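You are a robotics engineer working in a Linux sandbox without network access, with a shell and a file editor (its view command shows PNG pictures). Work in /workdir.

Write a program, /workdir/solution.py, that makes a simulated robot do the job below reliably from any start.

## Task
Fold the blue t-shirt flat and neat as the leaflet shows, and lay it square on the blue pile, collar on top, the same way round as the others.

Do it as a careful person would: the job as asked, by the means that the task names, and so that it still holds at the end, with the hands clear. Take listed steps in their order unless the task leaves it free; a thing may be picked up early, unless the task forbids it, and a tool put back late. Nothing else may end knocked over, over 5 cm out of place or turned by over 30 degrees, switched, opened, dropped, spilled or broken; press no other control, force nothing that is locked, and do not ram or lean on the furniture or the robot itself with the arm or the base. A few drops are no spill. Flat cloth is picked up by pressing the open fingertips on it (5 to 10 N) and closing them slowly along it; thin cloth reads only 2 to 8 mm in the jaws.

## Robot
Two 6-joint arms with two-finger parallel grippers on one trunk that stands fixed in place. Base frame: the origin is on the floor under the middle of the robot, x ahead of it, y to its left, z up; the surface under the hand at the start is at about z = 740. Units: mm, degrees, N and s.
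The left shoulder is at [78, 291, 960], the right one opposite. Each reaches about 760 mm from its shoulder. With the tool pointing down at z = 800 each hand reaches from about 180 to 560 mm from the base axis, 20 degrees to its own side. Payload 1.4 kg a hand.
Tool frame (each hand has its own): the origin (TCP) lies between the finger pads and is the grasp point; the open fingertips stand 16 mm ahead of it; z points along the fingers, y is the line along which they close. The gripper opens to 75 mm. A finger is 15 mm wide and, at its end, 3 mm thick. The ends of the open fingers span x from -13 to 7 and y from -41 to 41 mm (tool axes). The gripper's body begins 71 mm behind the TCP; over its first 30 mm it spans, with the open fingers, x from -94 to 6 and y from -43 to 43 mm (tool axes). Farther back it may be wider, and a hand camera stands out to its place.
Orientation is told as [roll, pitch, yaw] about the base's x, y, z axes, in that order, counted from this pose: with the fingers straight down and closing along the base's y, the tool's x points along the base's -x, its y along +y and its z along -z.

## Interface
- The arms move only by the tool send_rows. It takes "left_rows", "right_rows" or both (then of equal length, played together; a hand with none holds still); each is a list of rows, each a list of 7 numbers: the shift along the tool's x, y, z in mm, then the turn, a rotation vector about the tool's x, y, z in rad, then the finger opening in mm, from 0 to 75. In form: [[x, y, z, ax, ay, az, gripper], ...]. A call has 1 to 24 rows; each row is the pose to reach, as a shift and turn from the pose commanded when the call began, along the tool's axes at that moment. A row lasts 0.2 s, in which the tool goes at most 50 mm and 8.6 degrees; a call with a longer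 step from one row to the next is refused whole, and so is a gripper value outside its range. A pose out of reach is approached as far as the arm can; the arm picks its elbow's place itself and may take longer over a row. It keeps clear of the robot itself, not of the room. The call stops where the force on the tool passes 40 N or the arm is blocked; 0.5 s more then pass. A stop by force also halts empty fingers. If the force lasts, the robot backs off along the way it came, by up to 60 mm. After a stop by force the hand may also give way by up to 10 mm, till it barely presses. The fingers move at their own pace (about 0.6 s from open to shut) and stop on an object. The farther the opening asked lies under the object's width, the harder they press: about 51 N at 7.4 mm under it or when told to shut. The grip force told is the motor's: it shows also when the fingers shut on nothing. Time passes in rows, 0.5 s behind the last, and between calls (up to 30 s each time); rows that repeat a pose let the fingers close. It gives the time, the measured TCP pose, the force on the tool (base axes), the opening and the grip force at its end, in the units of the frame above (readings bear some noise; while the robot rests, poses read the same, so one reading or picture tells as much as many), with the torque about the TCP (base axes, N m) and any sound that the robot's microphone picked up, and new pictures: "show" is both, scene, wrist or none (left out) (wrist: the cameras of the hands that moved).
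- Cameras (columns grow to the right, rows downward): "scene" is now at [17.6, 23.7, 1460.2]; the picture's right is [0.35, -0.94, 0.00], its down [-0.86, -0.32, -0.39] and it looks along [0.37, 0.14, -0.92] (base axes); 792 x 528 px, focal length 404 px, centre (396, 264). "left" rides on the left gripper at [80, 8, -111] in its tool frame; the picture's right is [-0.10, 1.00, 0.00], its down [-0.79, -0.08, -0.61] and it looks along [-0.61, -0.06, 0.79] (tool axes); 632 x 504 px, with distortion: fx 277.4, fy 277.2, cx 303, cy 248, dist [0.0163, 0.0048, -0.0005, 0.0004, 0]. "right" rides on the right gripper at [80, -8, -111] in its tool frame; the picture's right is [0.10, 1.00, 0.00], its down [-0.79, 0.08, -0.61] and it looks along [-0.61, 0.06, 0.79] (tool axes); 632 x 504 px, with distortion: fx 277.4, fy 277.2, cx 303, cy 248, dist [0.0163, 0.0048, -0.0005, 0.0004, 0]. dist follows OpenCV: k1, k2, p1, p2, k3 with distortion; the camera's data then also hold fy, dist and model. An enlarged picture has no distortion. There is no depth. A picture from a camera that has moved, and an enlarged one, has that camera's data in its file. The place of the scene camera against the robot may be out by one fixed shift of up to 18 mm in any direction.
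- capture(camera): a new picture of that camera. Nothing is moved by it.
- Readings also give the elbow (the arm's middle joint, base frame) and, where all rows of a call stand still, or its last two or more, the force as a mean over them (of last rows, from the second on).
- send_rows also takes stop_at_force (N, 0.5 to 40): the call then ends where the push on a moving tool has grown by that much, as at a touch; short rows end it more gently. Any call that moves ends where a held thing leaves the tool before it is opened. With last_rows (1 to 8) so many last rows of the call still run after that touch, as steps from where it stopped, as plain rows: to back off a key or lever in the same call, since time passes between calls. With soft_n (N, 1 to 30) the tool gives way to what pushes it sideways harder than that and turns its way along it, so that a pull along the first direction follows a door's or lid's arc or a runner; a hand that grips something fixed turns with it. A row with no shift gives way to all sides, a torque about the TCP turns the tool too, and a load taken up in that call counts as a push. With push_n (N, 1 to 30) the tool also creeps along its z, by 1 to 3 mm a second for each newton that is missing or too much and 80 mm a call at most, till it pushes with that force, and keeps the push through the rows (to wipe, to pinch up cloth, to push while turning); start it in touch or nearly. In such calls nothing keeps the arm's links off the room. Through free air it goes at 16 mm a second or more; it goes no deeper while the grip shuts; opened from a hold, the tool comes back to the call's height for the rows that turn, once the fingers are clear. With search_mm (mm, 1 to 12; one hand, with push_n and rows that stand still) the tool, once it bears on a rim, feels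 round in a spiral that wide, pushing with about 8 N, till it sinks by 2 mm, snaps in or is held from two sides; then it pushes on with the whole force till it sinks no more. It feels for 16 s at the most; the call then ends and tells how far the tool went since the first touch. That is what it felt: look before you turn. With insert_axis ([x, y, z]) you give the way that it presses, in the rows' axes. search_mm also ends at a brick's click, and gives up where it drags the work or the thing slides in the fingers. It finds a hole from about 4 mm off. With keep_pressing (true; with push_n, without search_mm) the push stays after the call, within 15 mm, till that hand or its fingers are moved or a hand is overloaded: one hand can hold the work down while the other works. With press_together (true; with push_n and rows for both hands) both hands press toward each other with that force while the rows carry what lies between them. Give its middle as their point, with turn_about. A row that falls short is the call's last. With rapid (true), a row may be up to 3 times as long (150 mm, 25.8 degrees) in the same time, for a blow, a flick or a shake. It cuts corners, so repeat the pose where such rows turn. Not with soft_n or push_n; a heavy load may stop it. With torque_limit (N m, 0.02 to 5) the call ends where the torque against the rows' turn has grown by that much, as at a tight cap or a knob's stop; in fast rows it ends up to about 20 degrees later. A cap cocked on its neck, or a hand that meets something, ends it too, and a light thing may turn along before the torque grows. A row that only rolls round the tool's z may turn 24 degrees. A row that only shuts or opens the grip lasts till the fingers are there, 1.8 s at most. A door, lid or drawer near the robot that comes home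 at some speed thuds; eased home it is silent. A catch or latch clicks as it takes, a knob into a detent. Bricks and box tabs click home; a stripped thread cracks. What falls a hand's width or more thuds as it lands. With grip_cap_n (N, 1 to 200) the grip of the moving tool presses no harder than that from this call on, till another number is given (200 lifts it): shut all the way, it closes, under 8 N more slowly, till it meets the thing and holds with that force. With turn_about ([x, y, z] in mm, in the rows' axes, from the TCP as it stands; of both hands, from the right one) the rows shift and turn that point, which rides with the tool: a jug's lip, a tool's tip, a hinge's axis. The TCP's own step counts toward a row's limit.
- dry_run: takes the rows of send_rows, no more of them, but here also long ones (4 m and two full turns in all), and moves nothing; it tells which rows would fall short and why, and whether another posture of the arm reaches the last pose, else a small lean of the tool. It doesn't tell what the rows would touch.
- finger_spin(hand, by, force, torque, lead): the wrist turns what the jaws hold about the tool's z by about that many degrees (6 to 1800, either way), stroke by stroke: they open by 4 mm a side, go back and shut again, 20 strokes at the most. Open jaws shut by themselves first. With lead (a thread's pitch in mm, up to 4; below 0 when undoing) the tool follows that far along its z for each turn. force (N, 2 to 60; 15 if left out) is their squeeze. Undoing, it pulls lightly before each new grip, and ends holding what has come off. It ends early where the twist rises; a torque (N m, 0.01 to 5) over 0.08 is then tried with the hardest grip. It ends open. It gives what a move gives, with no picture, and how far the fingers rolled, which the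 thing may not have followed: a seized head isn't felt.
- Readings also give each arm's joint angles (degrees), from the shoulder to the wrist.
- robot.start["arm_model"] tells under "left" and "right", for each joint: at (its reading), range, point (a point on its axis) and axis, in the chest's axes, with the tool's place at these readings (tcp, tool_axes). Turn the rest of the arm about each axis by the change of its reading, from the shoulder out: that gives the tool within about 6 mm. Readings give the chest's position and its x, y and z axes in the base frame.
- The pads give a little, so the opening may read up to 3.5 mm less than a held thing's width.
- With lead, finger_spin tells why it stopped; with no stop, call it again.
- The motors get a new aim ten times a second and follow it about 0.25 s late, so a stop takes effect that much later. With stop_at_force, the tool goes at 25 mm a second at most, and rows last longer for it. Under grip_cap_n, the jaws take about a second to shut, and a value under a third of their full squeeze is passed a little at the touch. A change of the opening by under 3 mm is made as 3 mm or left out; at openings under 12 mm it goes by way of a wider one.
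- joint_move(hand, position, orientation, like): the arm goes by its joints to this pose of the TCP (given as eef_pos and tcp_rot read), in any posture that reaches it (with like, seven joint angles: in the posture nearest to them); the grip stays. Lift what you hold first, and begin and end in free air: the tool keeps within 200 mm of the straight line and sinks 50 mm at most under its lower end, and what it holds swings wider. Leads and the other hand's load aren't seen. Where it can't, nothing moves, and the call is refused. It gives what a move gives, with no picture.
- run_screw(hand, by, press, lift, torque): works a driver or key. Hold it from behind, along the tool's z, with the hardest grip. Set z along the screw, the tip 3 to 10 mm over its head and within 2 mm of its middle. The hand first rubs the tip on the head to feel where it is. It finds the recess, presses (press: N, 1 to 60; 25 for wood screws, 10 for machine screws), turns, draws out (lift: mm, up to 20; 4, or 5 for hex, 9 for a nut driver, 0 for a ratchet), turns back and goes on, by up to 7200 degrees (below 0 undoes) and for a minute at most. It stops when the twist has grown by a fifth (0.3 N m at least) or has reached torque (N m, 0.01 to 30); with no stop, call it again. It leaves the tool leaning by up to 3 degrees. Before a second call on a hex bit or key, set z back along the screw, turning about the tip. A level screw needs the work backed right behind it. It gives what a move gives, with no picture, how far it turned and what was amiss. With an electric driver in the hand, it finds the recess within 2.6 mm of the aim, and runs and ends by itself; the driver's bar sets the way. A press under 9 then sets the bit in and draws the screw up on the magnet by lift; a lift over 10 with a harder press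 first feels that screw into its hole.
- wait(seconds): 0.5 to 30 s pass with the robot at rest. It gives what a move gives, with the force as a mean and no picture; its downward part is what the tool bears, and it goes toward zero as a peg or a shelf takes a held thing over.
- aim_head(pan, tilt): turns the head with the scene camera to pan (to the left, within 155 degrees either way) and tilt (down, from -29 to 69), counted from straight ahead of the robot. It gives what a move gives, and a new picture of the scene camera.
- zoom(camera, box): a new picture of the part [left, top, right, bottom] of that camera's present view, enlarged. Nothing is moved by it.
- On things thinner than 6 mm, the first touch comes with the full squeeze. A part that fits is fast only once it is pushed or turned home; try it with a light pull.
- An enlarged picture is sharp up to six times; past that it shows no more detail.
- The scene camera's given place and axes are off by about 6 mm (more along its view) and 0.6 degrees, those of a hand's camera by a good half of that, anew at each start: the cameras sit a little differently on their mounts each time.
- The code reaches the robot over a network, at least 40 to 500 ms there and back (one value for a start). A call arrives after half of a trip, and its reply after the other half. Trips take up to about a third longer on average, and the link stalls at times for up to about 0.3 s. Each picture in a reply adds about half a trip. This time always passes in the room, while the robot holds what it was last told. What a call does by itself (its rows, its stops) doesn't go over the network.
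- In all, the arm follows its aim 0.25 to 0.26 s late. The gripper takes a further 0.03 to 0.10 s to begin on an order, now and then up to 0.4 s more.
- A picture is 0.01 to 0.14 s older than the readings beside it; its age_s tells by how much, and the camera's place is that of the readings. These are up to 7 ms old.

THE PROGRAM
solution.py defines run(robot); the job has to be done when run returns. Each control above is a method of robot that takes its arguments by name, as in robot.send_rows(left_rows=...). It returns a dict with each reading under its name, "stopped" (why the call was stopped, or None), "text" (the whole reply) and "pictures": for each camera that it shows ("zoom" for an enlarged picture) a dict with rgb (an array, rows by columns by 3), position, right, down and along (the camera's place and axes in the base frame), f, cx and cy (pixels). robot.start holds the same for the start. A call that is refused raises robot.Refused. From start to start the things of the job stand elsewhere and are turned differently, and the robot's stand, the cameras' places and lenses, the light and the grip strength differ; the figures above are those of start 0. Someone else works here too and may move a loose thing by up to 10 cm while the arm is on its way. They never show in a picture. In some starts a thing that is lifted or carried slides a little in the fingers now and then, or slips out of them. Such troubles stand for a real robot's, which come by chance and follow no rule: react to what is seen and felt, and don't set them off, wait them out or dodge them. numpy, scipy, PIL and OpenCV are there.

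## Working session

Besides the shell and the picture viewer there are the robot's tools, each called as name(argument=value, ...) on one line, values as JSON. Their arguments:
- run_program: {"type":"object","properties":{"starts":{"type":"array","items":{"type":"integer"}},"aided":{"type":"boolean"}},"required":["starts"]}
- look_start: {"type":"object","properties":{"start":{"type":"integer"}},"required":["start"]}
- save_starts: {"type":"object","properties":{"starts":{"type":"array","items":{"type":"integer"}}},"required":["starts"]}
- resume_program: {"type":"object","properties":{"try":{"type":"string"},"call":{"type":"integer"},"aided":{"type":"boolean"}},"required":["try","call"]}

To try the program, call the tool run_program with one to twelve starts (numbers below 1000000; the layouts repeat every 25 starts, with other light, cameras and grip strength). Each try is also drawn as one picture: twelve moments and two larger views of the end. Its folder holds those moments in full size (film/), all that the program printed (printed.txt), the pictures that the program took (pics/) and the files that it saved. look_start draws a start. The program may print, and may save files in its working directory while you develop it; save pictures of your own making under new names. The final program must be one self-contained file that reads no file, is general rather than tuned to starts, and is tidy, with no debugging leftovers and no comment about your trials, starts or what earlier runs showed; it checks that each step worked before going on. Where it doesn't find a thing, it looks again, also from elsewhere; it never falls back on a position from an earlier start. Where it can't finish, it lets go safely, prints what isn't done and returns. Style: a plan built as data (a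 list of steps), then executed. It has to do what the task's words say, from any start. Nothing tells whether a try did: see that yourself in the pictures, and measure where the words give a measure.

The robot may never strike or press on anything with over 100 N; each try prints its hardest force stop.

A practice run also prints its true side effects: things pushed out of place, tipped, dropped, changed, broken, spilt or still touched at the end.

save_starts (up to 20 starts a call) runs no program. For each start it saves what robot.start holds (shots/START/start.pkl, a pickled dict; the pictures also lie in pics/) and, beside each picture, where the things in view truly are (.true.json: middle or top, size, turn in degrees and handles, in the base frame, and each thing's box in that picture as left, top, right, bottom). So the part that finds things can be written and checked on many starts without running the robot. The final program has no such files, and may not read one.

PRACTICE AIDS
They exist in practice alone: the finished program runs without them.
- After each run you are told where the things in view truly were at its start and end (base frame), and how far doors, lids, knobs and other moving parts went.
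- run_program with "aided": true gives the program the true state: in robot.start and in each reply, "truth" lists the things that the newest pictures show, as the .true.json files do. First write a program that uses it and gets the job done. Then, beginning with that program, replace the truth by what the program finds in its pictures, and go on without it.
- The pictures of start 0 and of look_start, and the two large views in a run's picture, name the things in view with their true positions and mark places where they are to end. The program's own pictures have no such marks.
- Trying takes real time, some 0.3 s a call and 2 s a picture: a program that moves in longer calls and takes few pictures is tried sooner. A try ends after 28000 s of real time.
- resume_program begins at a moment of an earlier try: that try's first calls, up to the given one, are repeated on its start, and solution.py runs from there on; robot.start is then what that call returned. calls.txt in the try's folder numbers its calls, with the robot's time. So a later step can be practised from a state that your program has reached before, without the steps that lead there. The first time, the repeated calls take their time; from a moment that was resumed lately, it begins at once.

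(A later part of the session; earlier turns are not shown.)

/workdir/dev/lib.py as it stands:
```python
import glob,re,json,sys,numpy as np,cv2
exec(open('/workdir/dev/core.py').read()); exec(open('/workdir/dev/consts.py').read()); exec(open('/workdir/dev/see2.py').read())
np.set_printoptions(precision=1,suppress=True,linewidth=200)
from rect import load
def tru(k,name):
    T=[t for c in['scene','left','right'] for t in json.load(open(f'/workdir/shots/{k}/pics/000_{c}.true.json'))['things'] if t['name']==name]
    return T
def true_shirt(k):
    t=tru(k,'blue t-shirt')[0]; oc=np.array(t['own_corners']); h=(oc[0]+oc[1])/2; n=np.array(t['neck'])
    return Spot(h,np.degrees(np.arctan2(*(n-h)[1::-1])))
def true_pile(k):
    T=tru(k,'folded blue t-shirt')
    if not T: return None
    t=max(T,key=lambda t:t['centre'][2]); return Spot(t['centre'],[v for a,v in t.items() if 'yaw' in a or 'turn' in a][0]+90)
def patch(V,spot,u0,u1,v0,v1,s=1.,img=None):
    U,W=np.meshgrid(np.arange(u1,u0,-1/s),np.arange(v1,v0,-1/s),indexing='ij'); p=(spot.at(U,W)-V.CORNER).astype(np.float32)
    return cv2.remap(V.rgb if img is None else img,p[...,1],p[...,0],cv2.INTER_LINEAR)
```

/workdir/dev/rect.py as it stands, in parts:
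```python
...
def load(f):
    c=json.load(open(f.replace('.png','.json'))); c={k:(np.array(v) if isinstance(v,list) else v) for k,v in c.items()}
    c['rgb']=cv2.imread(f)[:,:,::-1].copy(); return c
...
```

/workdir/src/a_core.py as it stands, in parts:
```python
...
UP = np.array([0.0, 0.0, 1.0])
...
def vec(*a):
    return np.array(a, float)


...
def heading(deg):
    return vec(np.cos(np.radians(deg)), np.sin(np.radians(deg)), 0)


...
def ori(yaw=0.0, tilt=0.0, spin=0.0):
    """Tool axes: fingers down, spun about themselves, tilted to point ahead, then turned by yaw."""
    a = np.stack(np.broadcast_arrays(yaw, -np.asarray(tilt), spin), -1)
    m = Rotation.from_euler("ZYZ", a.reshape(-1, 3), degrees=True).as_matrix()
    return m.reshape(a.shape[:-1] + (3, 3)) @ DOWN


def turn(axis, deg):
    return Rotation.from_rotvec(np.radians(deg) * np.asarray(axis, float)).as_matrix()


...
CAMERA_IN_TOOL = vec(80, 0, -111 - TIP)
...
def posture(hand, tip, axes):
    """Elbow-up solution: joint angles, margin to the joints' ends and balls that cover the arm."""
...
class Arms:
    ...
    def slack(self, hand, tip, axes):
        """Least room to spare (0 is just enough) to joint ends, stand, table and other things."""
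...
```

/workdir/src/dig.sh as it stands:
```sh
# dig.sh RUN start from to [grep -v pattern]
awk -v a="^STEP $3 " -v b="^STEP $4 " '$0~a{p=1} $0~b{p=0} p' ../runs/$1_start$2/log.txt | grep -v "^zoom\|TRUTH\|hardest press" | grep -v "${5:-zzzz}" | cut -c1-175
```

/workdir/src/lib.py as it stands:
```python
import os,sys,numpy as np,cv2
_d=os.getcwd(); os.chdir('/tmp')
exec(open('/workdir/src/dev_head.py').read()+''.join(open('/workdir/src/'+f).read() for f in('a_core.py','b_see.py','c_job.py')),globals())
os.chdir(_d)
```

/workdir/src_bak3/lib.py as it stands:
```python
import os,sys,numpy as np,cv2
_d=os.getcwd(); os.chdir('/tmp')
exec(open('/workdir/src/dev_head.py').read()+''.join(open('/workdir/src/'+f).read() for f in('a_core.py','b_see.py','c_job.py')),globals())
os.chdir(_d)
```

View /workdir/pics/m.png

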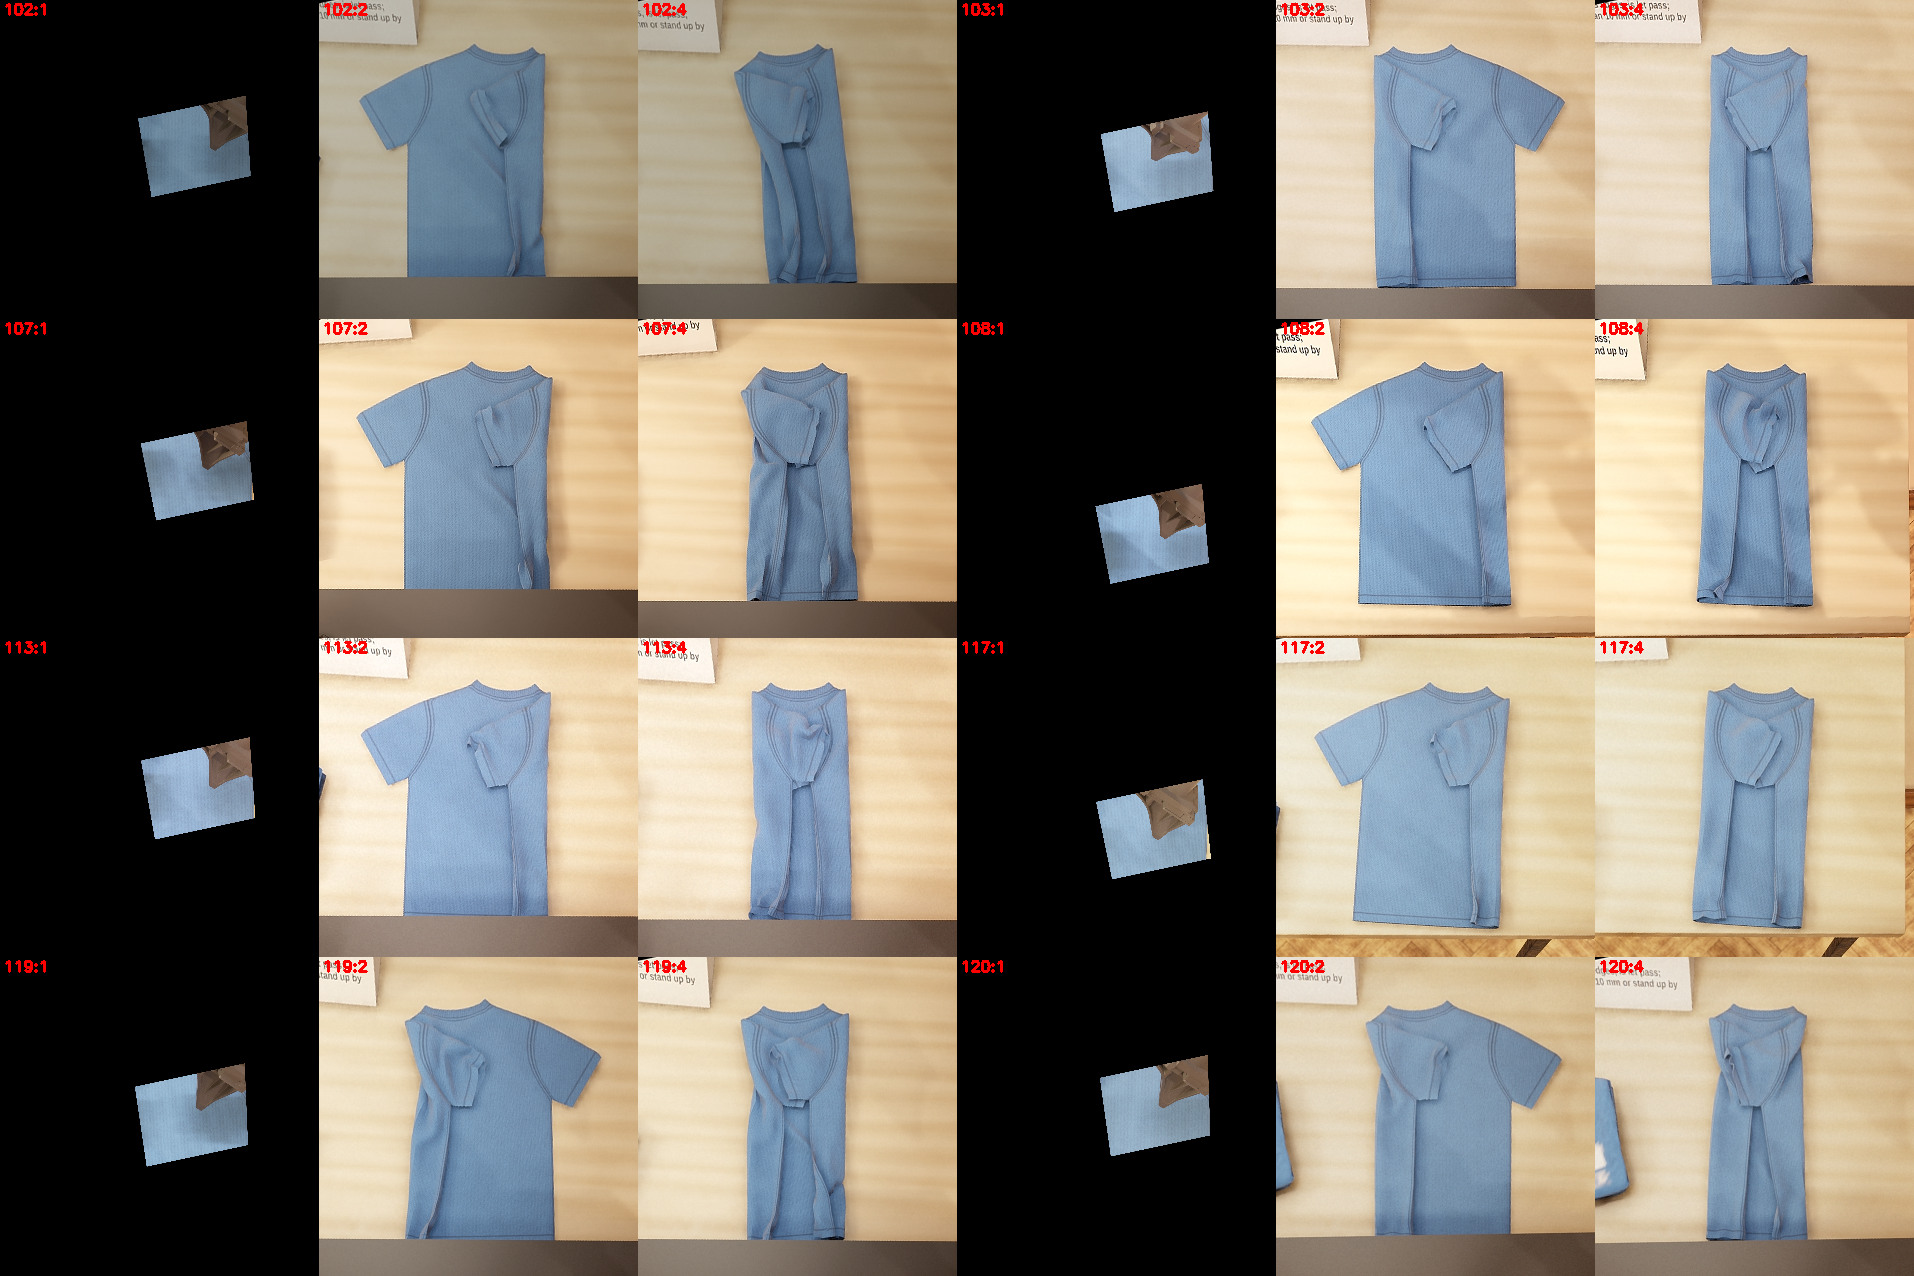

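```bash
cd /workdir/src && for s in 119 120 103; do echo == $s; bash dig.sh 040 $s 2 3 | awk '/^  t=/{a[n++]=$0; next}{for(i=(n>2?n-2:0);i<n;i++)print a[i]; n=0; print}' | cut -c1-150 | head -32; done
```

```text
== 119
STEP 2 fold the first side and sleeve in call 6 t 9.9 layout 19 {} error [16.6 -0.7  3.6]
grip left [513.6 174.1 740. ] off 0.0 yaw -0.91 tilt 20.0 gap None room 28
grip right [202.1  86.  740. ] off -5.0 yaw -5.91 tilt -15.0 gap 31 room 1
grip left [513.6 174.1 740. ] off 0.0 yaw -0.91 tilt 0.0 gap 40 room 10
  t=15.1 l aim [513.8 189.1 762. ] err [-0.5 -0.9  0.5] ori [-1. -0. -3.] F [0.1, 0.1, 0.7] gap 74.2
  t=15.1 r aim [203.9 102.9 765.3] err [-1.4  0.1  0.8] ori [ -7. -15.  -3.] F [-1.2, -1.9, 0.4] gap 74.9
sighted left [ 0. -2.  0.] 0.44 h 3
sighted right [15. 14.  0.] 0.49 h 3
  t=19.7 r aim [218.9 116.9 742.6] err [-1.6  0.1  4.6] ori [ -7. -15.  -3.] F [0.6, -0.7, 4.4] gap 33.6
  t=20.6 r aim [218.9 116.9 741.2] err [-2.5 -0.   5.5] ori [ -7. -16.  -3.] F [-0.1, -0.6, 6.1] gap 33.6
sighted left [ 1. -2.  0.] 0.43 h 1.44
sighted right [14. 14.  0.] 0.48 h 3.38
  t=23.1 l aim [513.6 172.1 736.3] err [-2.7  3.7  5.1] ori [-1. -0. -2.] F [-0.7, 1.4, 6.5] gap 2.6
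  t=23.1 r aim [217.1 100.  740.3] err [-4.1  4.6  5.4] ori [ -7. -17.  -2.] F [1.1, 2.8, 6.1] gap 2.2
course left [0. 0. 0.] room 38
course right [  0. -15.   0.] room 6
course left [0. 0. 0.] room 6
  t=25.2 l aim [511.2 193.8 795.4] err [-1.1  0.2 -1.5] ori [-1. -0. -3.] F [-2.1, 0.3, 0.3] gap 2.6
  t=25.2 r aim [213.3 123.1 755.7] err [-0.1 -0.1 -1.1] ori [-6. -0. -2.] F [-1.0, -2.3, 0.3] gap 2.2
course left [-15. -15.  15.] room 27
course right [15.  0.  0.] room 8
course left [-15. -15.  15.] room 8
  t=34.6 l aim [506.7 -88.6 759.4] err [0.1 0.4 0.8] ori [ 16.  13. -20.] F [-2.0, 2.5, 0.5] gap 24.3
  t=34.6 r aim [211.8  32.3 763.6] err [-0.1 -0.2 -0.9] ori [-7. -2. 13.] F [0.7, 0.7, -0.5] gap 24.3
course left [0. 0. 0.] room 15
course right [15.  0.  0.] room 14
course left [0. 0. 0.] room 14
  t=40.8 l aim [130. 520. 965.] err [0.9 0.2 0.9] ori [60.  0. -0.] F [0.2, 0.2, 1.0] gap 24.3
  t=40.8 r aim [ 130. -520.  965.] err [-0.6  1.  -0.2] ori [-60.   0.  -0.] F [-0.3, 0.8, -0.2] gap 24.3
half Spot((173.5,-38.2),0.9) 0.58 [100.5  97.5  94.5  92.5  86.5  79.5  72.5  82.5  92.5]
== 120
STEP 2 fold the first side and sleeve in call 6 t 10.3 layout 20 {} error [1.3 0.5 3.6]
grip left [507.8 166.3 740. ] off 0.0 yaw 0.58 tilt 15.0 gap None room 17
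grip right [198.7  70.2 740. ] off -20.0 yaw -19.42 tilt -20.0 gap 34 room -1
grip left [507.8 166.3 740. ] off 0.0 yaw 0.58 tilt 15.0 gap 34 room 7
  t=15.8 l aim [507.6 181.3 763.8] err [-1.  -1.   1.6] ori [ 1. 15. -3.] F [0.1, 0.3, 0.5] gap 75.0
  t=15.8 r aim [204.4  86.2 766.4] err [-0.2  0.9  1.3] ori [-20. -20.  -3.] F [0.1, 0.2, 0.6] gap 75.0
sighted left [8. 4. 0.] 0.74 h 3
sighted right [0. 7. 0.] 0.84 h 3
  t=20.6 r aim [204.4  93.2 744.4] err [-0.6  0.5  3.7] ori [-20. -21.  -3.] F [0.0, 0.1, 4.6] gap 34.1
  t=21.5 r aim [204.4  93.2 743. ] err [-1.2  0.8  4.7] ori [-20. -21.  -3.] F [1.0, -1.1, 6.4] gap 34.1
sighted left [8. 4. 0.] 0.77 h 2.16
sighted right [0. 7. 0.] 0.86 h 3.34
  t=24.1 l aim [515.8 170.3 738.1] err [-0.8  3.4  5.6] ori [ 1. 15. -3.] F [-1.3, 1.9, 11.3] gap 2.9
  t=24.1 r aim [198.7  77.2 742.1] err [-0.6  8.   5.6] ori [-20. -21.  -2.] F [1.8, 1.9, 4.8] gap 4.0
course left [0. 0. 0.] room 36
course right [0. 0. 0.] room 0
course left [0. 0. 0.] room 0
  t=26.1 l aim [514.7 208.1 798. ] err [-1.4 -0.2 -1.3] ori [ 2. 15. -3.] F [1.7, -1.0, -0.3] gap 2.9
  t=26.1 r aim [197.8 120.  756.8] err [0.7 0.4 1.6] ori [-20. -20.  -3.] F [-0.4, -1.8, 0.3] gap 4.0
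course left [  0. -15.   0.] room 33
course right [ 45. -15. -15.] room -1
course left [-15.   0.   0.] room 3
  t=35.8 l aim [517.5 -74.2 761.7] err [ 0.5 -0.1  1.8] ori [  5.  14. -19.] F [-3.6, 1.7, 0.1] gap 24.0
  t=35.8 r aim [198.7  29.2 770.1] err [0.9 0.5 1.6] ori [-18. -21.  46.] F [0.4, 0.4, 0.4] gap 23.8
course left [  0. -15.   0.] room 57
course right [0. 0. 0.] room 0
course left [-15.   0.   0.] room 28
  t=41.8 r aim [ 130. -520.  965.] err [ 4.3  3.  13.9] ori [-60.   1.  -1.] F [0.5, -1.6, 0.1] gap 23.8
  t=42.7 r aim [ 130. -520.  965.] err [0.2 0.4 0.1] ori [-60.  -0.   0.] F [0.5, 0.5, 0.4] gap 23.8
half Spot((165.3,-18.6),-0.1) 0.55 [82.5 82.5 82.5 82.5 81.5 79.5 74.5 79.5 93.5]
== 103
STEP 2 fold the first side and sleeve in call 6 t 9.6 layout 3 {} error [ 7.4  9.8 -3.6]
grip left [522.4 216.4 740. ] off 0.0 yaw 0.19 tilt 20.0 gap None room 42
grip right [212.7 122.4 740. ] off 0.0 yaw 0.19 tilt -15.0 gap 28 room 1
grip left [522.4 216.4 740. ] off 0.0 yaw 0.19 tilt 5.0 gap 30 room 6
  t=14.3 l aim [522.4 231.4 762.6] err [-0.2 -1.4  1.6] ori [ 0.  5. -3.] F [0.5, -0.7, -0.6] gap 74.6
  t=14.3 r aim [212.7 139.4 765.3] err [-1.   1.3  1.5] ori [ -0. -15.  -3.] F [-0.3, -1.4, 0.2] gap 74.4
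sighted left [ 2. 16.  0.] 0.35 h 3
sighted right [ -1. -10.   0.] 0.45 h 3
  t=20.6 l aim [524.4 247.4 734.6] err [ 0.3 -0.4  5.6] ori [ 1.  5. -3.] F [-2.0, -0.7, 5.9] gap 30.2
  t=21.4 l aim [524.4 247.4 733.1] err [ 0.4 -0.5  7.2] ori [ 1.  5. -3.] F [0.5, 0.3, 10.4] gap 30.2
sighted left [ 4. 18.  0.] 0.35 h -0.11
sighted right [ -3. -10.   0.] 0.46 h 6.2
  t=23.8 l aim [524.4 232.4 732.3] err [-0.1  4.7  7.4] ori [ 0.  5. -2.] F [-1.2, 3.8, 10.7] gap 2.9
  t=23.8 r aim [211.7 112.4 741.5] err [-2.5  8.8  6.6] ori [ -1. -16.  -1.] F [0.4, 1.7, 7.6] gap 2.4
course left [-15. -15.   0.] room 49
course right [  0. -15.   0.] room 2
course left [-15. -15.   0.] room 2
  t=33.2 l aim [525.2 -45.9 758.2] err [1.1 0.9 0.6] ori [  3.  20. -19.] F [1.3, -0.1, -1.0] gap 23.8
  t=33.2 r aim [209.5  30.2 764.2] err [-0.7  0.  -1.2] ori [-1. -0. -3.] F [0.9, 0.8, 0.3] gap 24.2
course left [0. 0. 0.] room 49
course right [15.  0.  0.] room 9
course left [0. 0. 0.] room 9
  t=39.0 l aim [130. 520. 965.] err [-0.1  0.4 -1.1] ori [60. -0.  0.] F [-0.1, 1.0, 0.8] gap 23.8
  t=39.0 r aim [ 130. -520.  965.] err [0.8 0.9 0.1] ori [-60.   0.   0.] F [0.7, -0.7, 0.1] gap 24.2
half Spot((187.0,0.3),0.4) 0.6 [89.5 89.5 90.5 91.5 90.5 90.5 88.5 88.5 89.5]
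```

```bash
cd /workdir/src && for s in 102 107 113 120; do echo == $s; bash dig.sh 040 $s 4 5 | awk '/^  t=/{a[n++]=$0; next}{for(i=(n>2?n-2:0);i<n;i++)print a[i]; n=0; print}' | cut -c1-150 | grep -v "h 3$\|130\. \|^STEP\|None" | tail -n +3 | head -22; done
```

```text
== 102
  t=64.8 l aim [513.4 242.7 762. ] err [-0.3 -0.3  1.2] ori [ 1.  0. -3.] F [-2.6, 0.0, 0.2] gap 74.7
  t=64.8 r aim [205.8 148.6 765.3] err [-1.7 -2.  -0.5] ori [ -5. -15.  -3.] F [1.3, 1.6, -0.1] gap 75.0
  t=70.0 l aim [525.4 246.7 738.7] err [-0.5 -1.1  3.1] ori [ 1. -0. -3.] F [-1.4, 0.5, 2.2] gap 29.8
  t=71.0 l aim [525.4 246.7 735.5] err [-0.4 -0.1  5.3] ori [ 1. -0. -3.] F [1.7, 0.1, 9.1] gap 29.8
sighted left [13.  4.  0.] 0.6 h 1.04
sighted right [13. 15.  0.] 0.63 h 5.5
  t=72.5 r aim [216.1 179.3 753. ] err [0. 0. 0.] ori [ -4. -15.   2.] F [-2.1, -1.7, 3.6] gap 23.9
> right hand out of reach, approached as far as the arm can: row 1 (row 1: joint 4 at its end (1 is at the shoulder); short by 19.0 mm and 0.0 degrees
  t=73.9 r aim [225.5 180.2 750.2] err [0. 0. 0.] ori [ -4. -13.   2.] F [-0.2, 0.7, 0.0] gap 34.1
> right hand out of reach, approached as far as the arm can: row 1 (row 1: joint 4 at its end (1 is at the shoulder); short by 7.0 mm and 3.0 degrees)
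  t=80.1 l aim [525.6 231.7 734.7] err [-2.6  5.2  5.3] ori [ 0. -0. -2.] F [-2.0, 2.5, 8.1] gap 1.9
  t=80.1 r aim [224.2 163.3 741.2] err [-12.3 -24.9   8.9] ori [ -6. -15.  -4.] F [1.5, 2.1, 3.6] gap 3.4
course left [-15. -15.   0.] room 21
course right [  0.   0. -15.] room 1
course left [-15. -15.   0.] room 1
  t=90.1 l aim [525.7 -46.1 758.7] err [ 0.3 -0.3  1. ] ori [  3.  15. -19.] F [-2.5, 2.5, 1.2] gap 23.9
  t=90.1 r aim [212.8  47.3 763.4] err [-10.8 -25.1  18.9] ori [-21. -13.  -5.] F [1.5, 1.1, -1.6] gap 24.5
course left [0. 0. 0.] room 10
course right [0. 0. 0.] room 1
course left [0. 0. 0.] room 1
  t=91.5 l aim [527.8 -47.2 802.4] err [0. 0. 0.] ori [  3.  15. -19.] F [-2.6, 0.7, -0.6] gap 23.9
  t=91.5 r aim [204.   25.6 814.6] err [0. 0. 0.] ori [-21. -13.  -5.] F [0.4, 0.9, -0.7] gap 24.5
== 107
  t=63.5 l aim [515.  258.2 762. ] err [-2.1  2.2  3.7] ori [ 1. -0. -3.] F [0.3, 0.4, 0.4] gap 75.0
  t=63.5 r aim [209.2 163.1 765.3] err [1.4 1.4 0.6] ori [-10. -15.  -3.] F [-0.9, 0.0, -0.1] gap 74.8
  t=67.9 l aim [518.  264.2 737.3] err [-1.1  1.5  3.6] ori [ 1. -0. -3.] F [-1.6, 0.1, 3.9] gap 29.4
  t=68.7 l aim [518.  264.2 735.8] err [-1.4  1.7  4.6] ori [ 1. -1. -3.] F [0.3, -0.4, 6.5] gap 29.4
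sighted left [4. 6. 0.] 0.73 h 0.63
sighted right [0. 7. 0.] 0.82 h 7.08
  t=71.2 l aim [518.2 249.2 735. ] err [-3.   4.3  5.8] ori [ 1. -0. -2.] F [0.3, 1.6, 4.8] gap 2.5
  t=71.2 r aim [207.4 154.3 743.9] err [-1.6  8.1  6.1] ori [-10. -16.  -2.] F [0.1, 0.3, 4.3] gap 0.0
MISSED ['right']
  t=72.5 r aim [207.4 154.3 765.9] err [-1.3  0.9  0.3] ori [-10. -15.  -3.] F [0.4, -0.4, -0.2] gap 24.9
  t=73.8 r aim [207.5 163.6 766.7] err [0. 0. 0.] ori [-11. -15.  -5.] F [-0.4, -1.2, -0.5] gap 33.9
> right hand out of reach, approached as far as the arm can: row 1 (row 1: joint 4 at its end (1 is at the shoulder); short by 8.0 mm and 2.0 degrees)
  t=80.0 r aim [207.5 163.6 745.6] err [-2.7  0.6  5.1] ori [-11. -16.  -5.] F [1.6, -1.4, 8.0] gap 33.9
  t=82.4 r aim [204.8 146.8 744.1] err [-2.7  9.4  4.9] ori [-11. -17.  -3.] F [2.3, 2.9, 8.2] gap 2.5
course left [-15. -15.   0.] room 41
course right [ 15. -15.   0.] room 9
course left [-15. -15.   0.] room 9
  t=91.7 l aim [518.8 -29.6 758.3] err [0.2 2.7 1.6] ori [  3.  15. -18.] F [-1.8, 1.9, 1.0] gap 23.5
  t=91.7 r aim [203.2  65.2 766.7] err [ 0.7 -1.7 -5. ] ori [-8. -2. 12.] F [0.6, 0.5, 0.1] gap 24.4
course left [0. 0. 0.] room 39
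course right [15.  0.  0.] room 14
course left [0. 0. 0.] room 14
== 113
  t=77.1 l aim [519.1 249.  762.6] err [-0.1 -1.8  2. ] ori [-1.  5. -3.] F [-0.2, -0.3, 0.6] gap 74.8
  t=77.1 r aim [210.6 162.6 765.3] err [-0.3 -0.4  2.4] ori [-12. -15.  -3.] F [0.5, 0.4, 0.6] gap 74.2
  t=82.7 r aim [234.6 161.6 741.5] err [-1.3 -0.3  4.4] ori [-12. -15.  -3.] F [1.2, 1.0, 4.4] gap 34.2
  t=83.9 r aim [234.6 161.6 739.9] err [-1.4  0.2  5.8] ori [-12. -16.  -3.] F [3.2, 1.3, 5.7] gap 34.2
sighted left [4. 5. 0.] 0.68 h 1.69
sighted right [24. -1.  0.] 0.56 h 2.46
  t=86.6 l aim [521.8 239.  737. ] err [-0.5  5.2  4.9] ori [-1.  5. -2.] F [0.2, 2.5, 5.5] gap 2.9
  t=86.6 r aim [231.4 144.9 739. ] err [-2.1  8.5  6.2] ori [-12. -16.  -1.] F [1.4, 2.6, 7.1] gap 2.3
course left [  0. -15.   0.] room 10
course right [ 30. -15. -30.] room -1
course left [  0. -15. -15.] room 2
  t=96.9 l aim [517.  -38.7 756.5] err [ 1.1 -1.2  0.9] ori [-16.  20.  -1.] F [-3.5, 2.4, 0.2] gap 23.8
  t=96.9 r aim [227.9  62.3 765.8] err [-0.7 -0.7 -0.9] ori [-34. -13.  31.] F [0.8, 0.4, -1.3] gap 24.1
course left [  0. -15.   0.] room 54
course right [0. 0. 0.] room 13
course left [-15.   0.   0.] room 20
half Spot((171.5,12.8),1.4) 0.69 [96.5 95.5 91.5 81.5 85.5 86.5 85.5 85.5 84.5]
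strip Spot((171.4,15.6),0.6) length 419.51 off 1.06 0.92 [184. 184. 183. 180. 176. 169. 171. 174. 174. 174. 172. 174. 173. 173. 172.]
== 120
  t=64.8 r aim [ 514.4 -255.2  762. ] err [1.5 1.1 0.9] ori [1. 0. 3.] F [-1.4, -0.4, 0.0] gap 75.0
  t=64.8 l aim [ 206.8 -166.   765.3] err [0.5 0.3 1.8] ori [ 11. -15.   3.] F [-0.6, 2.6, -0.5] gap 74.8
  t=70.5 r aim [ 515.4 -254.2  737.4] err [-0.   1.2  4.1] ori [1. 0. 3.] F [0.0, 1.1, 6.7] gap 30.4
  t=70.5 l aim [ 201.8 -173.   743.2] err [-2.  -0.1  7.9] ori [ 11. -16.   3.] F [-0.2, 3.1, 7.9] gap 33.7
sighted right [1. 1. 0.] 0.67 h 1.74
sighted left [-5. -6.  0.] 0.96 h 7.87
  t=73.0 r aim [ 515.3 -239.2  736.6] err [-1.3 -4.   4.2] ori [ 1. -0.  2.] F [-1.4, -2.0, 8.3] gap 2.2
  t=73.0 l aim [ 198.7 -156.3  742.3] err [-2.7 -8.   8.1] ori [ 11. -17.   1.] F [1.5, -3.5, 8.3] gap 1.8
MISSED ['left']
  t=74.4 l aim [ 198.7 -156.3  764.3] err [-1.3  0.2 -0.9] ori [ 12. -15.   3.] F [0.5, 0.3, -0.9] gap 24.9
  t=75.2 l aim [ 202.5 -171.6  765. ] err [0. 0. 0.] ori [ 12. -15.   4.] F [-1.7, 1.7, 0.8] gap 33.9
> left hand out of reach, approached as far as the arm can: row 1 (row 1: joint 4 at its end (1 is at the shoulder); short by 5.0 mm and 1.0 degrees)
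  t=81.0 l aim [ 202.5 -171.6  745.3] err [-3.6  3.4  6.8] ori [ 12. -16.   6.] F [2.9, -1.1, 9.6] gap 33.7
  t=83.4 l aim [ 199.4 -154.9  744. ] err [-5.1 -2.3  6. ] ori [ 12. -16.   4.] F [1.5, -2.8, 8.2] gap 2.4
course right [ 15. -15.   0.] room 46
course left [-15.   0.   0.] room 2
course right [ 15. -15.   0.] room 2
  t=92.9 r aim [512.3  39.8 759.4] err [-0.4  0.2  1.2] ori [-1. 15. 18.] F [-3.3, -1.7, -0.8] gap 24.0
  t=92.9 l aim [193.8 -66.2 768. ] err [-1.6  5.7  0.2] ori [  8. -18.  -9.] F [1.4, -1.0, -1.4] gap 24.4
course right [0. 0. 0.] room 38
course left [0. 0. 0.] room 11
course right [0. 0. 0.] room 11
```

```bash
cd /workdir/src && for s in 107 119 120 117; do echo == $s; grep -h "^STEP [2-6]\|TRUTH c" ../runs/040_start$s/log.txt | awk '/^STEP/{if(l)print l; print substr($0,1,30); l=""; next}{l=$0}' | sed 's/corners.*//' | cut -c1-260 | head -9; done; python3 row.py 040 3,4 260 1.0 4 107,119,120,102
```

```text
== 107
  TRUTH c [401.0, 57.0, 742.0] own [[166.0, -105.0, 742.0], [173.0, 228.0, 742.0], [521.0, 307.0, 743.0], [510.0, -198.0, 743.0]] top 750.0 neck [604.0, 53.0, 742.0] 
STEP 2 fold the first side and
  TRUTH c [391.0, 51.0, 745.0] own [[162.0, -38.0, 761.0], [164.0, 190.0, 742.0], [514.0, 271.0, 742.0], [513.0, 52.0, 749.0]] top 770.0 neck [589.0, 15.0, 742.0] 
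STEP 3 make room at the other 
  TRUTH c [420.0, 48.0, 745.0] own [[193.0, -30.0, 752.0], [188.0, 182.0, 742.0], [534.0, 271.0, 741.0], [542.0, 54.0, 750.0]] top 769.0 neck [622.0, 19.0, 742.0] 
STEP 4 fold the second side an
  TRUTH c [412.0, 25.0, 748.0] own [[190.0, -27.0, 753.0], [182.0, 85.0, 754.0], [538.0, -4.0, 757.0], [528.0, 69.0, 751.0]] top 770.0 neck [612.0, 36.0, 742.0] 
STEP 5 make room at the hem ca
  TRUTH c [476.0, 26.0, 748.0] own [[252.0, -23.0, 753.0], [246.0, 86.0, 754.0], [600.0, -5.0, 757.0], [594.0, 68.0, 750.0]] top 770.0 neck [678.0, 30.0, 742.0] 
== 119
  TRUTH c [410.0, -55.0, 742.0] own [[176.0, -218.0, 742.0], [181.0, 115.0, 742.0], [529.0, 195.0, 743.0], [521.0, -309.0, 743.0]] top 748.0 neck [613.0, -58.0, 742.0] 
STEP 2 fold the first side and
  TRUTH c [408.0, -66.0, 745.0] own [[185.0, -209.0, 742.0], [177.0, 28.0, 768.0], [517.0, -72.0, 757.0], [533.0, -283.0, 742.0]] top 770.0 neck [607.0, -27.0, 742.0] 
STEP 3 make room at the other 
  TRUTH c [417.0, -64.0, 745.0] own [[194.0, -209.0, 742.0], [184.0, 26.0, 768.0], [526.0, -69.0, 756.0], [542.0, -278.0, 741.0]] top 770.0 neck [618.0, -22.0, 742.0] 
STEP 4 fold the second side an
  TRUTH c [408.0, -40.0, 748.0] own [[193.0, -109.0, 763.0], [178.0, 9.0, 768.0], [516.0, -71.0, 754.0], [534.0, 3.0, 754.0]] top 776.0 neck [605.0, -35.0, 742.0] 
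STEP 5 make room at the hem ca
  TRUTH c [472.0, -42.0, 748.0] own [[260.0, -112.0, 767.0], [239.0, 5.0, 768.0], [582.0, -71.0, 754.0], [597.0, 3.0, 754.0]] top 773.0 neck [671.0, -30.0, 742.0] 
== 120
  TRUTH c [412.0, -56.0, 742.0] own [[179.0, -221.0, 742.0], [182.0, 112.0, 742.0], [529.0, 195.0, 743.0], [525.0, -309.0, 743.0]] top 748.0 neck [615.0, -58.0, 742.0] 
STEP 2 fold the first side and
  TRUTH c [401.0, -47.0, 745.0] own [[169.0, -176.0, 742.0], [172.0, 7.0, 759.0], [528.0, -63.0, 751.0], [515.0, -267.0, 742.0]] top 765.0 neck [600.0, -14.0, 742.0] 
STEP 3 make room at the other 
  TRUTH c [418.0, -44.0, 745.0] own [[187.0, -176.0, 742.0], [188.0, 9.0, 759.0], [546.0, -59.0, 751.0], [532.0, -262.0, 741.0]] top 766.0 neck [621.0, -10.0, 742.0] 
STEP 4 fold the second side an
  TRUTH c [410.0, -18.0, 748.0] own [[176.0, -53.0, 748.0], [186.0, 13.0, 759.0], [535.0, -73.0, 750.0], [521.0, 34.0, 773.0]] top 775.0 neck [611.0, -32.0, 742.0] 
STEP 5 make room at the hem ca
  TRUTH c [474.0, -20.0, 748.0] own [[240.0, -57.0, 749.0], [249.0, 10.0, 759.0], [601.0, -74.0, 750.0], [585.0, 32.0, 773.0]] top 775.0 neck [678.0, -30.0, 742.0] 
== 117
  TRUTH c [497.0, 55.0, 742.0] own [[260.0, -103.0, 742.0], [272.0, 230.0, 742.0], [621.0, 303.0, 743.0], [603.0, -201.0, 743.0]] top 748.0 neck [700.0, 48.0, 742.0] 
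STEP 2 fold the first side and
  TRUTH c [494.0, 30.0, 744.0] own [[263.0, -42.0, 761.0], [272.0, 181.0, 742.0], [619.0, 246.0, 741.0], [604.0, 32.0, 758.0]] top 763.0 neck [694.0, -10.0, 742.0] 
STEP 3 make room at the other 
  TRUTH c [494.0, 30.0, 744.0] own [[263.0, -42.0, 761.0], [272.0, 181.0, 742.0], [619.0, 246.0, 741.0], [604.0, 32.0, 758.0]] top 763.0 neck [694.0, -10.0, 742.0] 
STEP 4 fold the second side an
  TRUTH c [490.0, 9.0, 746.0] own [[260.0, -28.0, 760.0], [269.0, 68.0, 755.0], [610.0, -32.0, 754.0], [600.0, 38.0, 753.0]] top 762.0 neck [691.0, -4.0, 742.0] 
STEP 5 make room at the hem ca
  TRUTH c [490.0, 9.0, 746.0] own [[260.0, -28.0, 760.0], [269.0, 68.0, 755.0], [610.0, -32.0, 754.0], [600.0, 38.0, 753.0]] top 762.0 neck [691.0, -4.0, 742.0] 
```

View /workdir/pics/m.png

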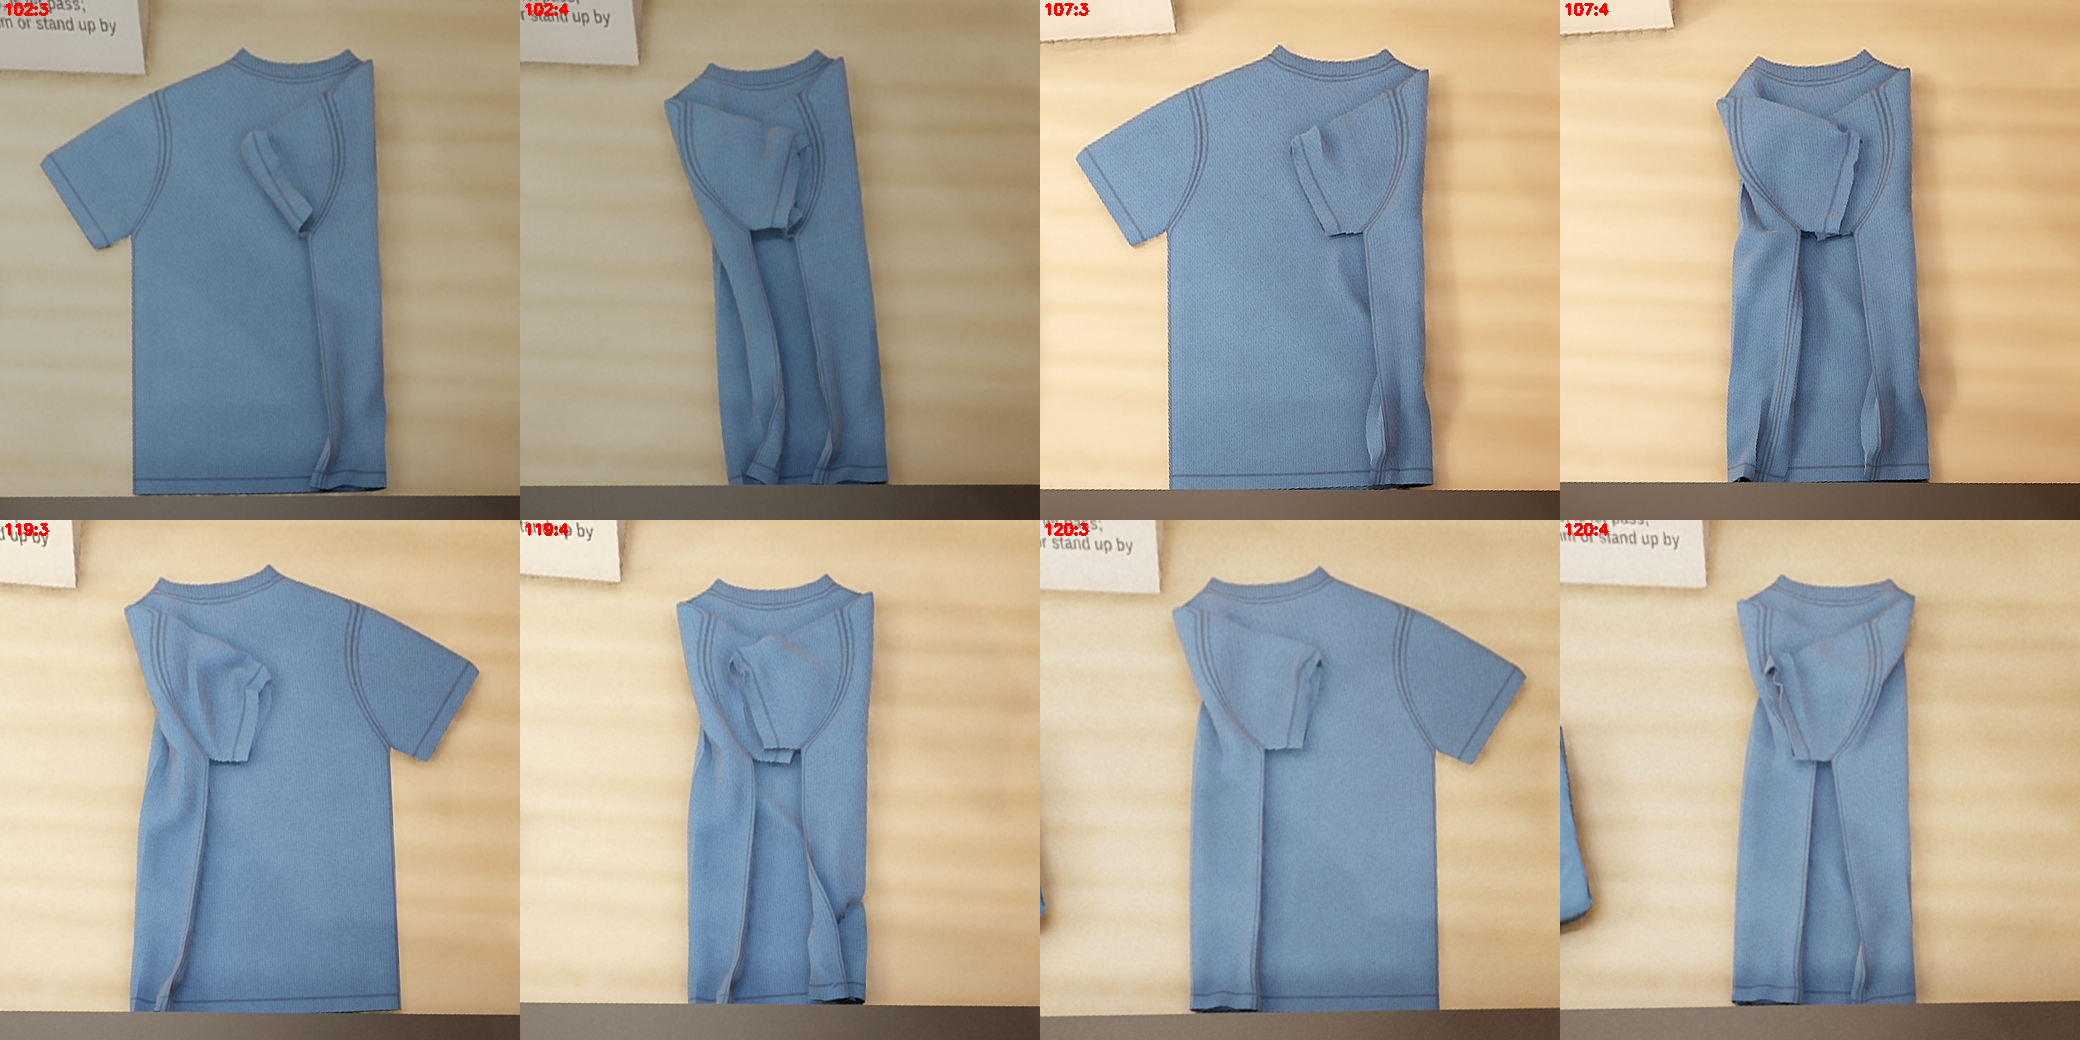

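```bash
cd /workdir/src && cat > /tmp/t2.py <<'E'
import sys; sys.path.insert(0,'/workdir/src')
from lib import *
class A(Arms):
    def __init__(s): s.obstacles={}
a=A()
hand='left'
for x in (192,204,220,240,260,290,320):
    out=[]
    for y in (-100,-115,-130,-145,-160):
        best=None
        for off in (0,5,10,15,20):
            for tilt in (0,-5,-10,-15,-20,-25):
                way=heading(90+off); ax=turn(np.cross(way,UP),3)@ori(off,tilt); p=vec(x,y,740)
                eye=ax@CAMERA_IN_TOOL; hidden=166-x+18-eye[0]*min(85/eye[2],1)
                if hidden>8: continue
                tips=np.array([p-4*UP,p-17*way+50*UP,p-32*way+25*UP])
                q,m,b=posture(hand,tips,ax); r=a.slack(hand,tips,ax)[0]
                q4=88-q[:,3].max(); 
                ok=min(r[:2].min(),3*(q4-3))
                c=off+0.3*abs(tilt)+0.6*max(18-ok,0)+20*max(-ok,0)
                if best is None or c<best[0]: best=(c,off,tilt,round(ok),round(q4),round(q[:,2].min()))
        out.append(str(best[1:]))
    print(x,*out)
E
python3 /tmp/t2.py
```

```text
192 (5, -25, 17, 12, 46) (10, -25, 17, 12, 44) (15, -25, 17, 14, 42) (15, -25, 10, 6, 27) (20, -20, 13, 10, 30)
204 (0, -20, 13, 9, 40) (0, -15, 9, 9, 36) (5, -15, 7, 5, 27) (15, -15, 9, 10, 31) (20, -15, 9, 6, 23)
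220 (0, -15, 9, 11, 41) (0, -10, 3, 11, 38) (5, -10, 3, 6, 27) (15, -10, 3, 6, 24) (20, -10, -3, 2, 14)
240 (0, -10, 3, 12, 41) (0, -10, 1, 3, 23) (15, -10, 3, 9, 30) (20, -5, -4, 7, 23) (20, -5, -11, -1, 14)
260 (0, -10, 7, 5, 28) (15, -10, 10, 10, 32) (20, -10, 3, 4, 20) (20, -5, -4, 2, 14) (20, 0, -23, -1, 14)
290 (0, 0, 0, 14, 36) (10, 0, 1, 3, 16) (20, 0, -3, 2, 14) (20, 0, -27, -1, 14) (20, 0, -52, 0, 14)
320 (20, 0, 3, 4, 18) (20, 0, -11, -1, 14) (20, 0, -35, 0, 14) (20, 0, -59, 0, 14) (20, 0, -84, 0, 14)
```

```bash
cd /workdir/src && ls ../runs | grep "start\(104\|110\|10\|4\|5\|55\|80\|30\)$" | tr '\n' ' '; python3 row.py 037,040 2,5 300 0.8 4 104,110,115; python3 - <<'E'
import json
for s in (4,10,5,12):
    t=json.load(open(f'/workdir/shots/{s}/pics/000_scene.true.json'))
    for o in (t if isinstance(t,list) else t['things']):
        if 'blue t-shirt'==o['name'] or 'leaf' in o['name'] or 'card' in o['name'] or 'stand' in o['name']: print(s,{k:v for k,v in o.items() if k not in('box','own_corners')})
E
```

```text
004_start5 005_start5 007_start30 007_start5 007_start55 007_start80 027_start10 027_start4 028_start10 028_start4 034_start10 034_start4 037_start104 037_start110 040_start104 4 {'name': 'blue t-shirt', 'centre': [447.0, -140.0, 742.0], 'corners': [[218.0, 29.0, 742.0], [214.0, -304.0, 742.0], [559.0, -394.0, 743.0], [565.0, 111.0, 743.0]], 'top_z': 748.0, 'lies_open': 1.0, 'neck': [650.0, -143.0, 742.0]}
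10 {'name': 'blue t-shirt', 'centre': [431.0, -143.0, 742.0], 'corners': [[190.0, 9.0, 741.0], [210.0, -323.0, 742.0], [562.0, -387.0, 743.0], [530.0, 116.0, 743.0]], 'top_z': 748.0, 'lies_open': 1.0, 'neck': [633.0, -130.0, 742.0]}
5 {'name': 'blue t-shirt', 'centre': [450.0, -70.0, 742.0], 'corners': [[213.0, 88.0, 742.0], [225.0, -245.0, 742.0], [574.0, -318.0, 743.0], [556.0, 187.0, 743.0]], 'top_z': 749.0, 'lies_open': 1.0, 'neck': [653.0, -62.0, 742.0]}
12 {'name': 'blue t-shirt', 'centre': [528.0, 100.0, 742.0], 'corners': [[296.0, 267.0, 742.0], [297.0, -66.0, 742.0], [643.0, -152.0, 743.0], [643.0, 353.0, 743.0]], 'top_z': 748.0, 'lies_open': 1.0, 'neck': [731.0, 100.0, 742.0]}
```

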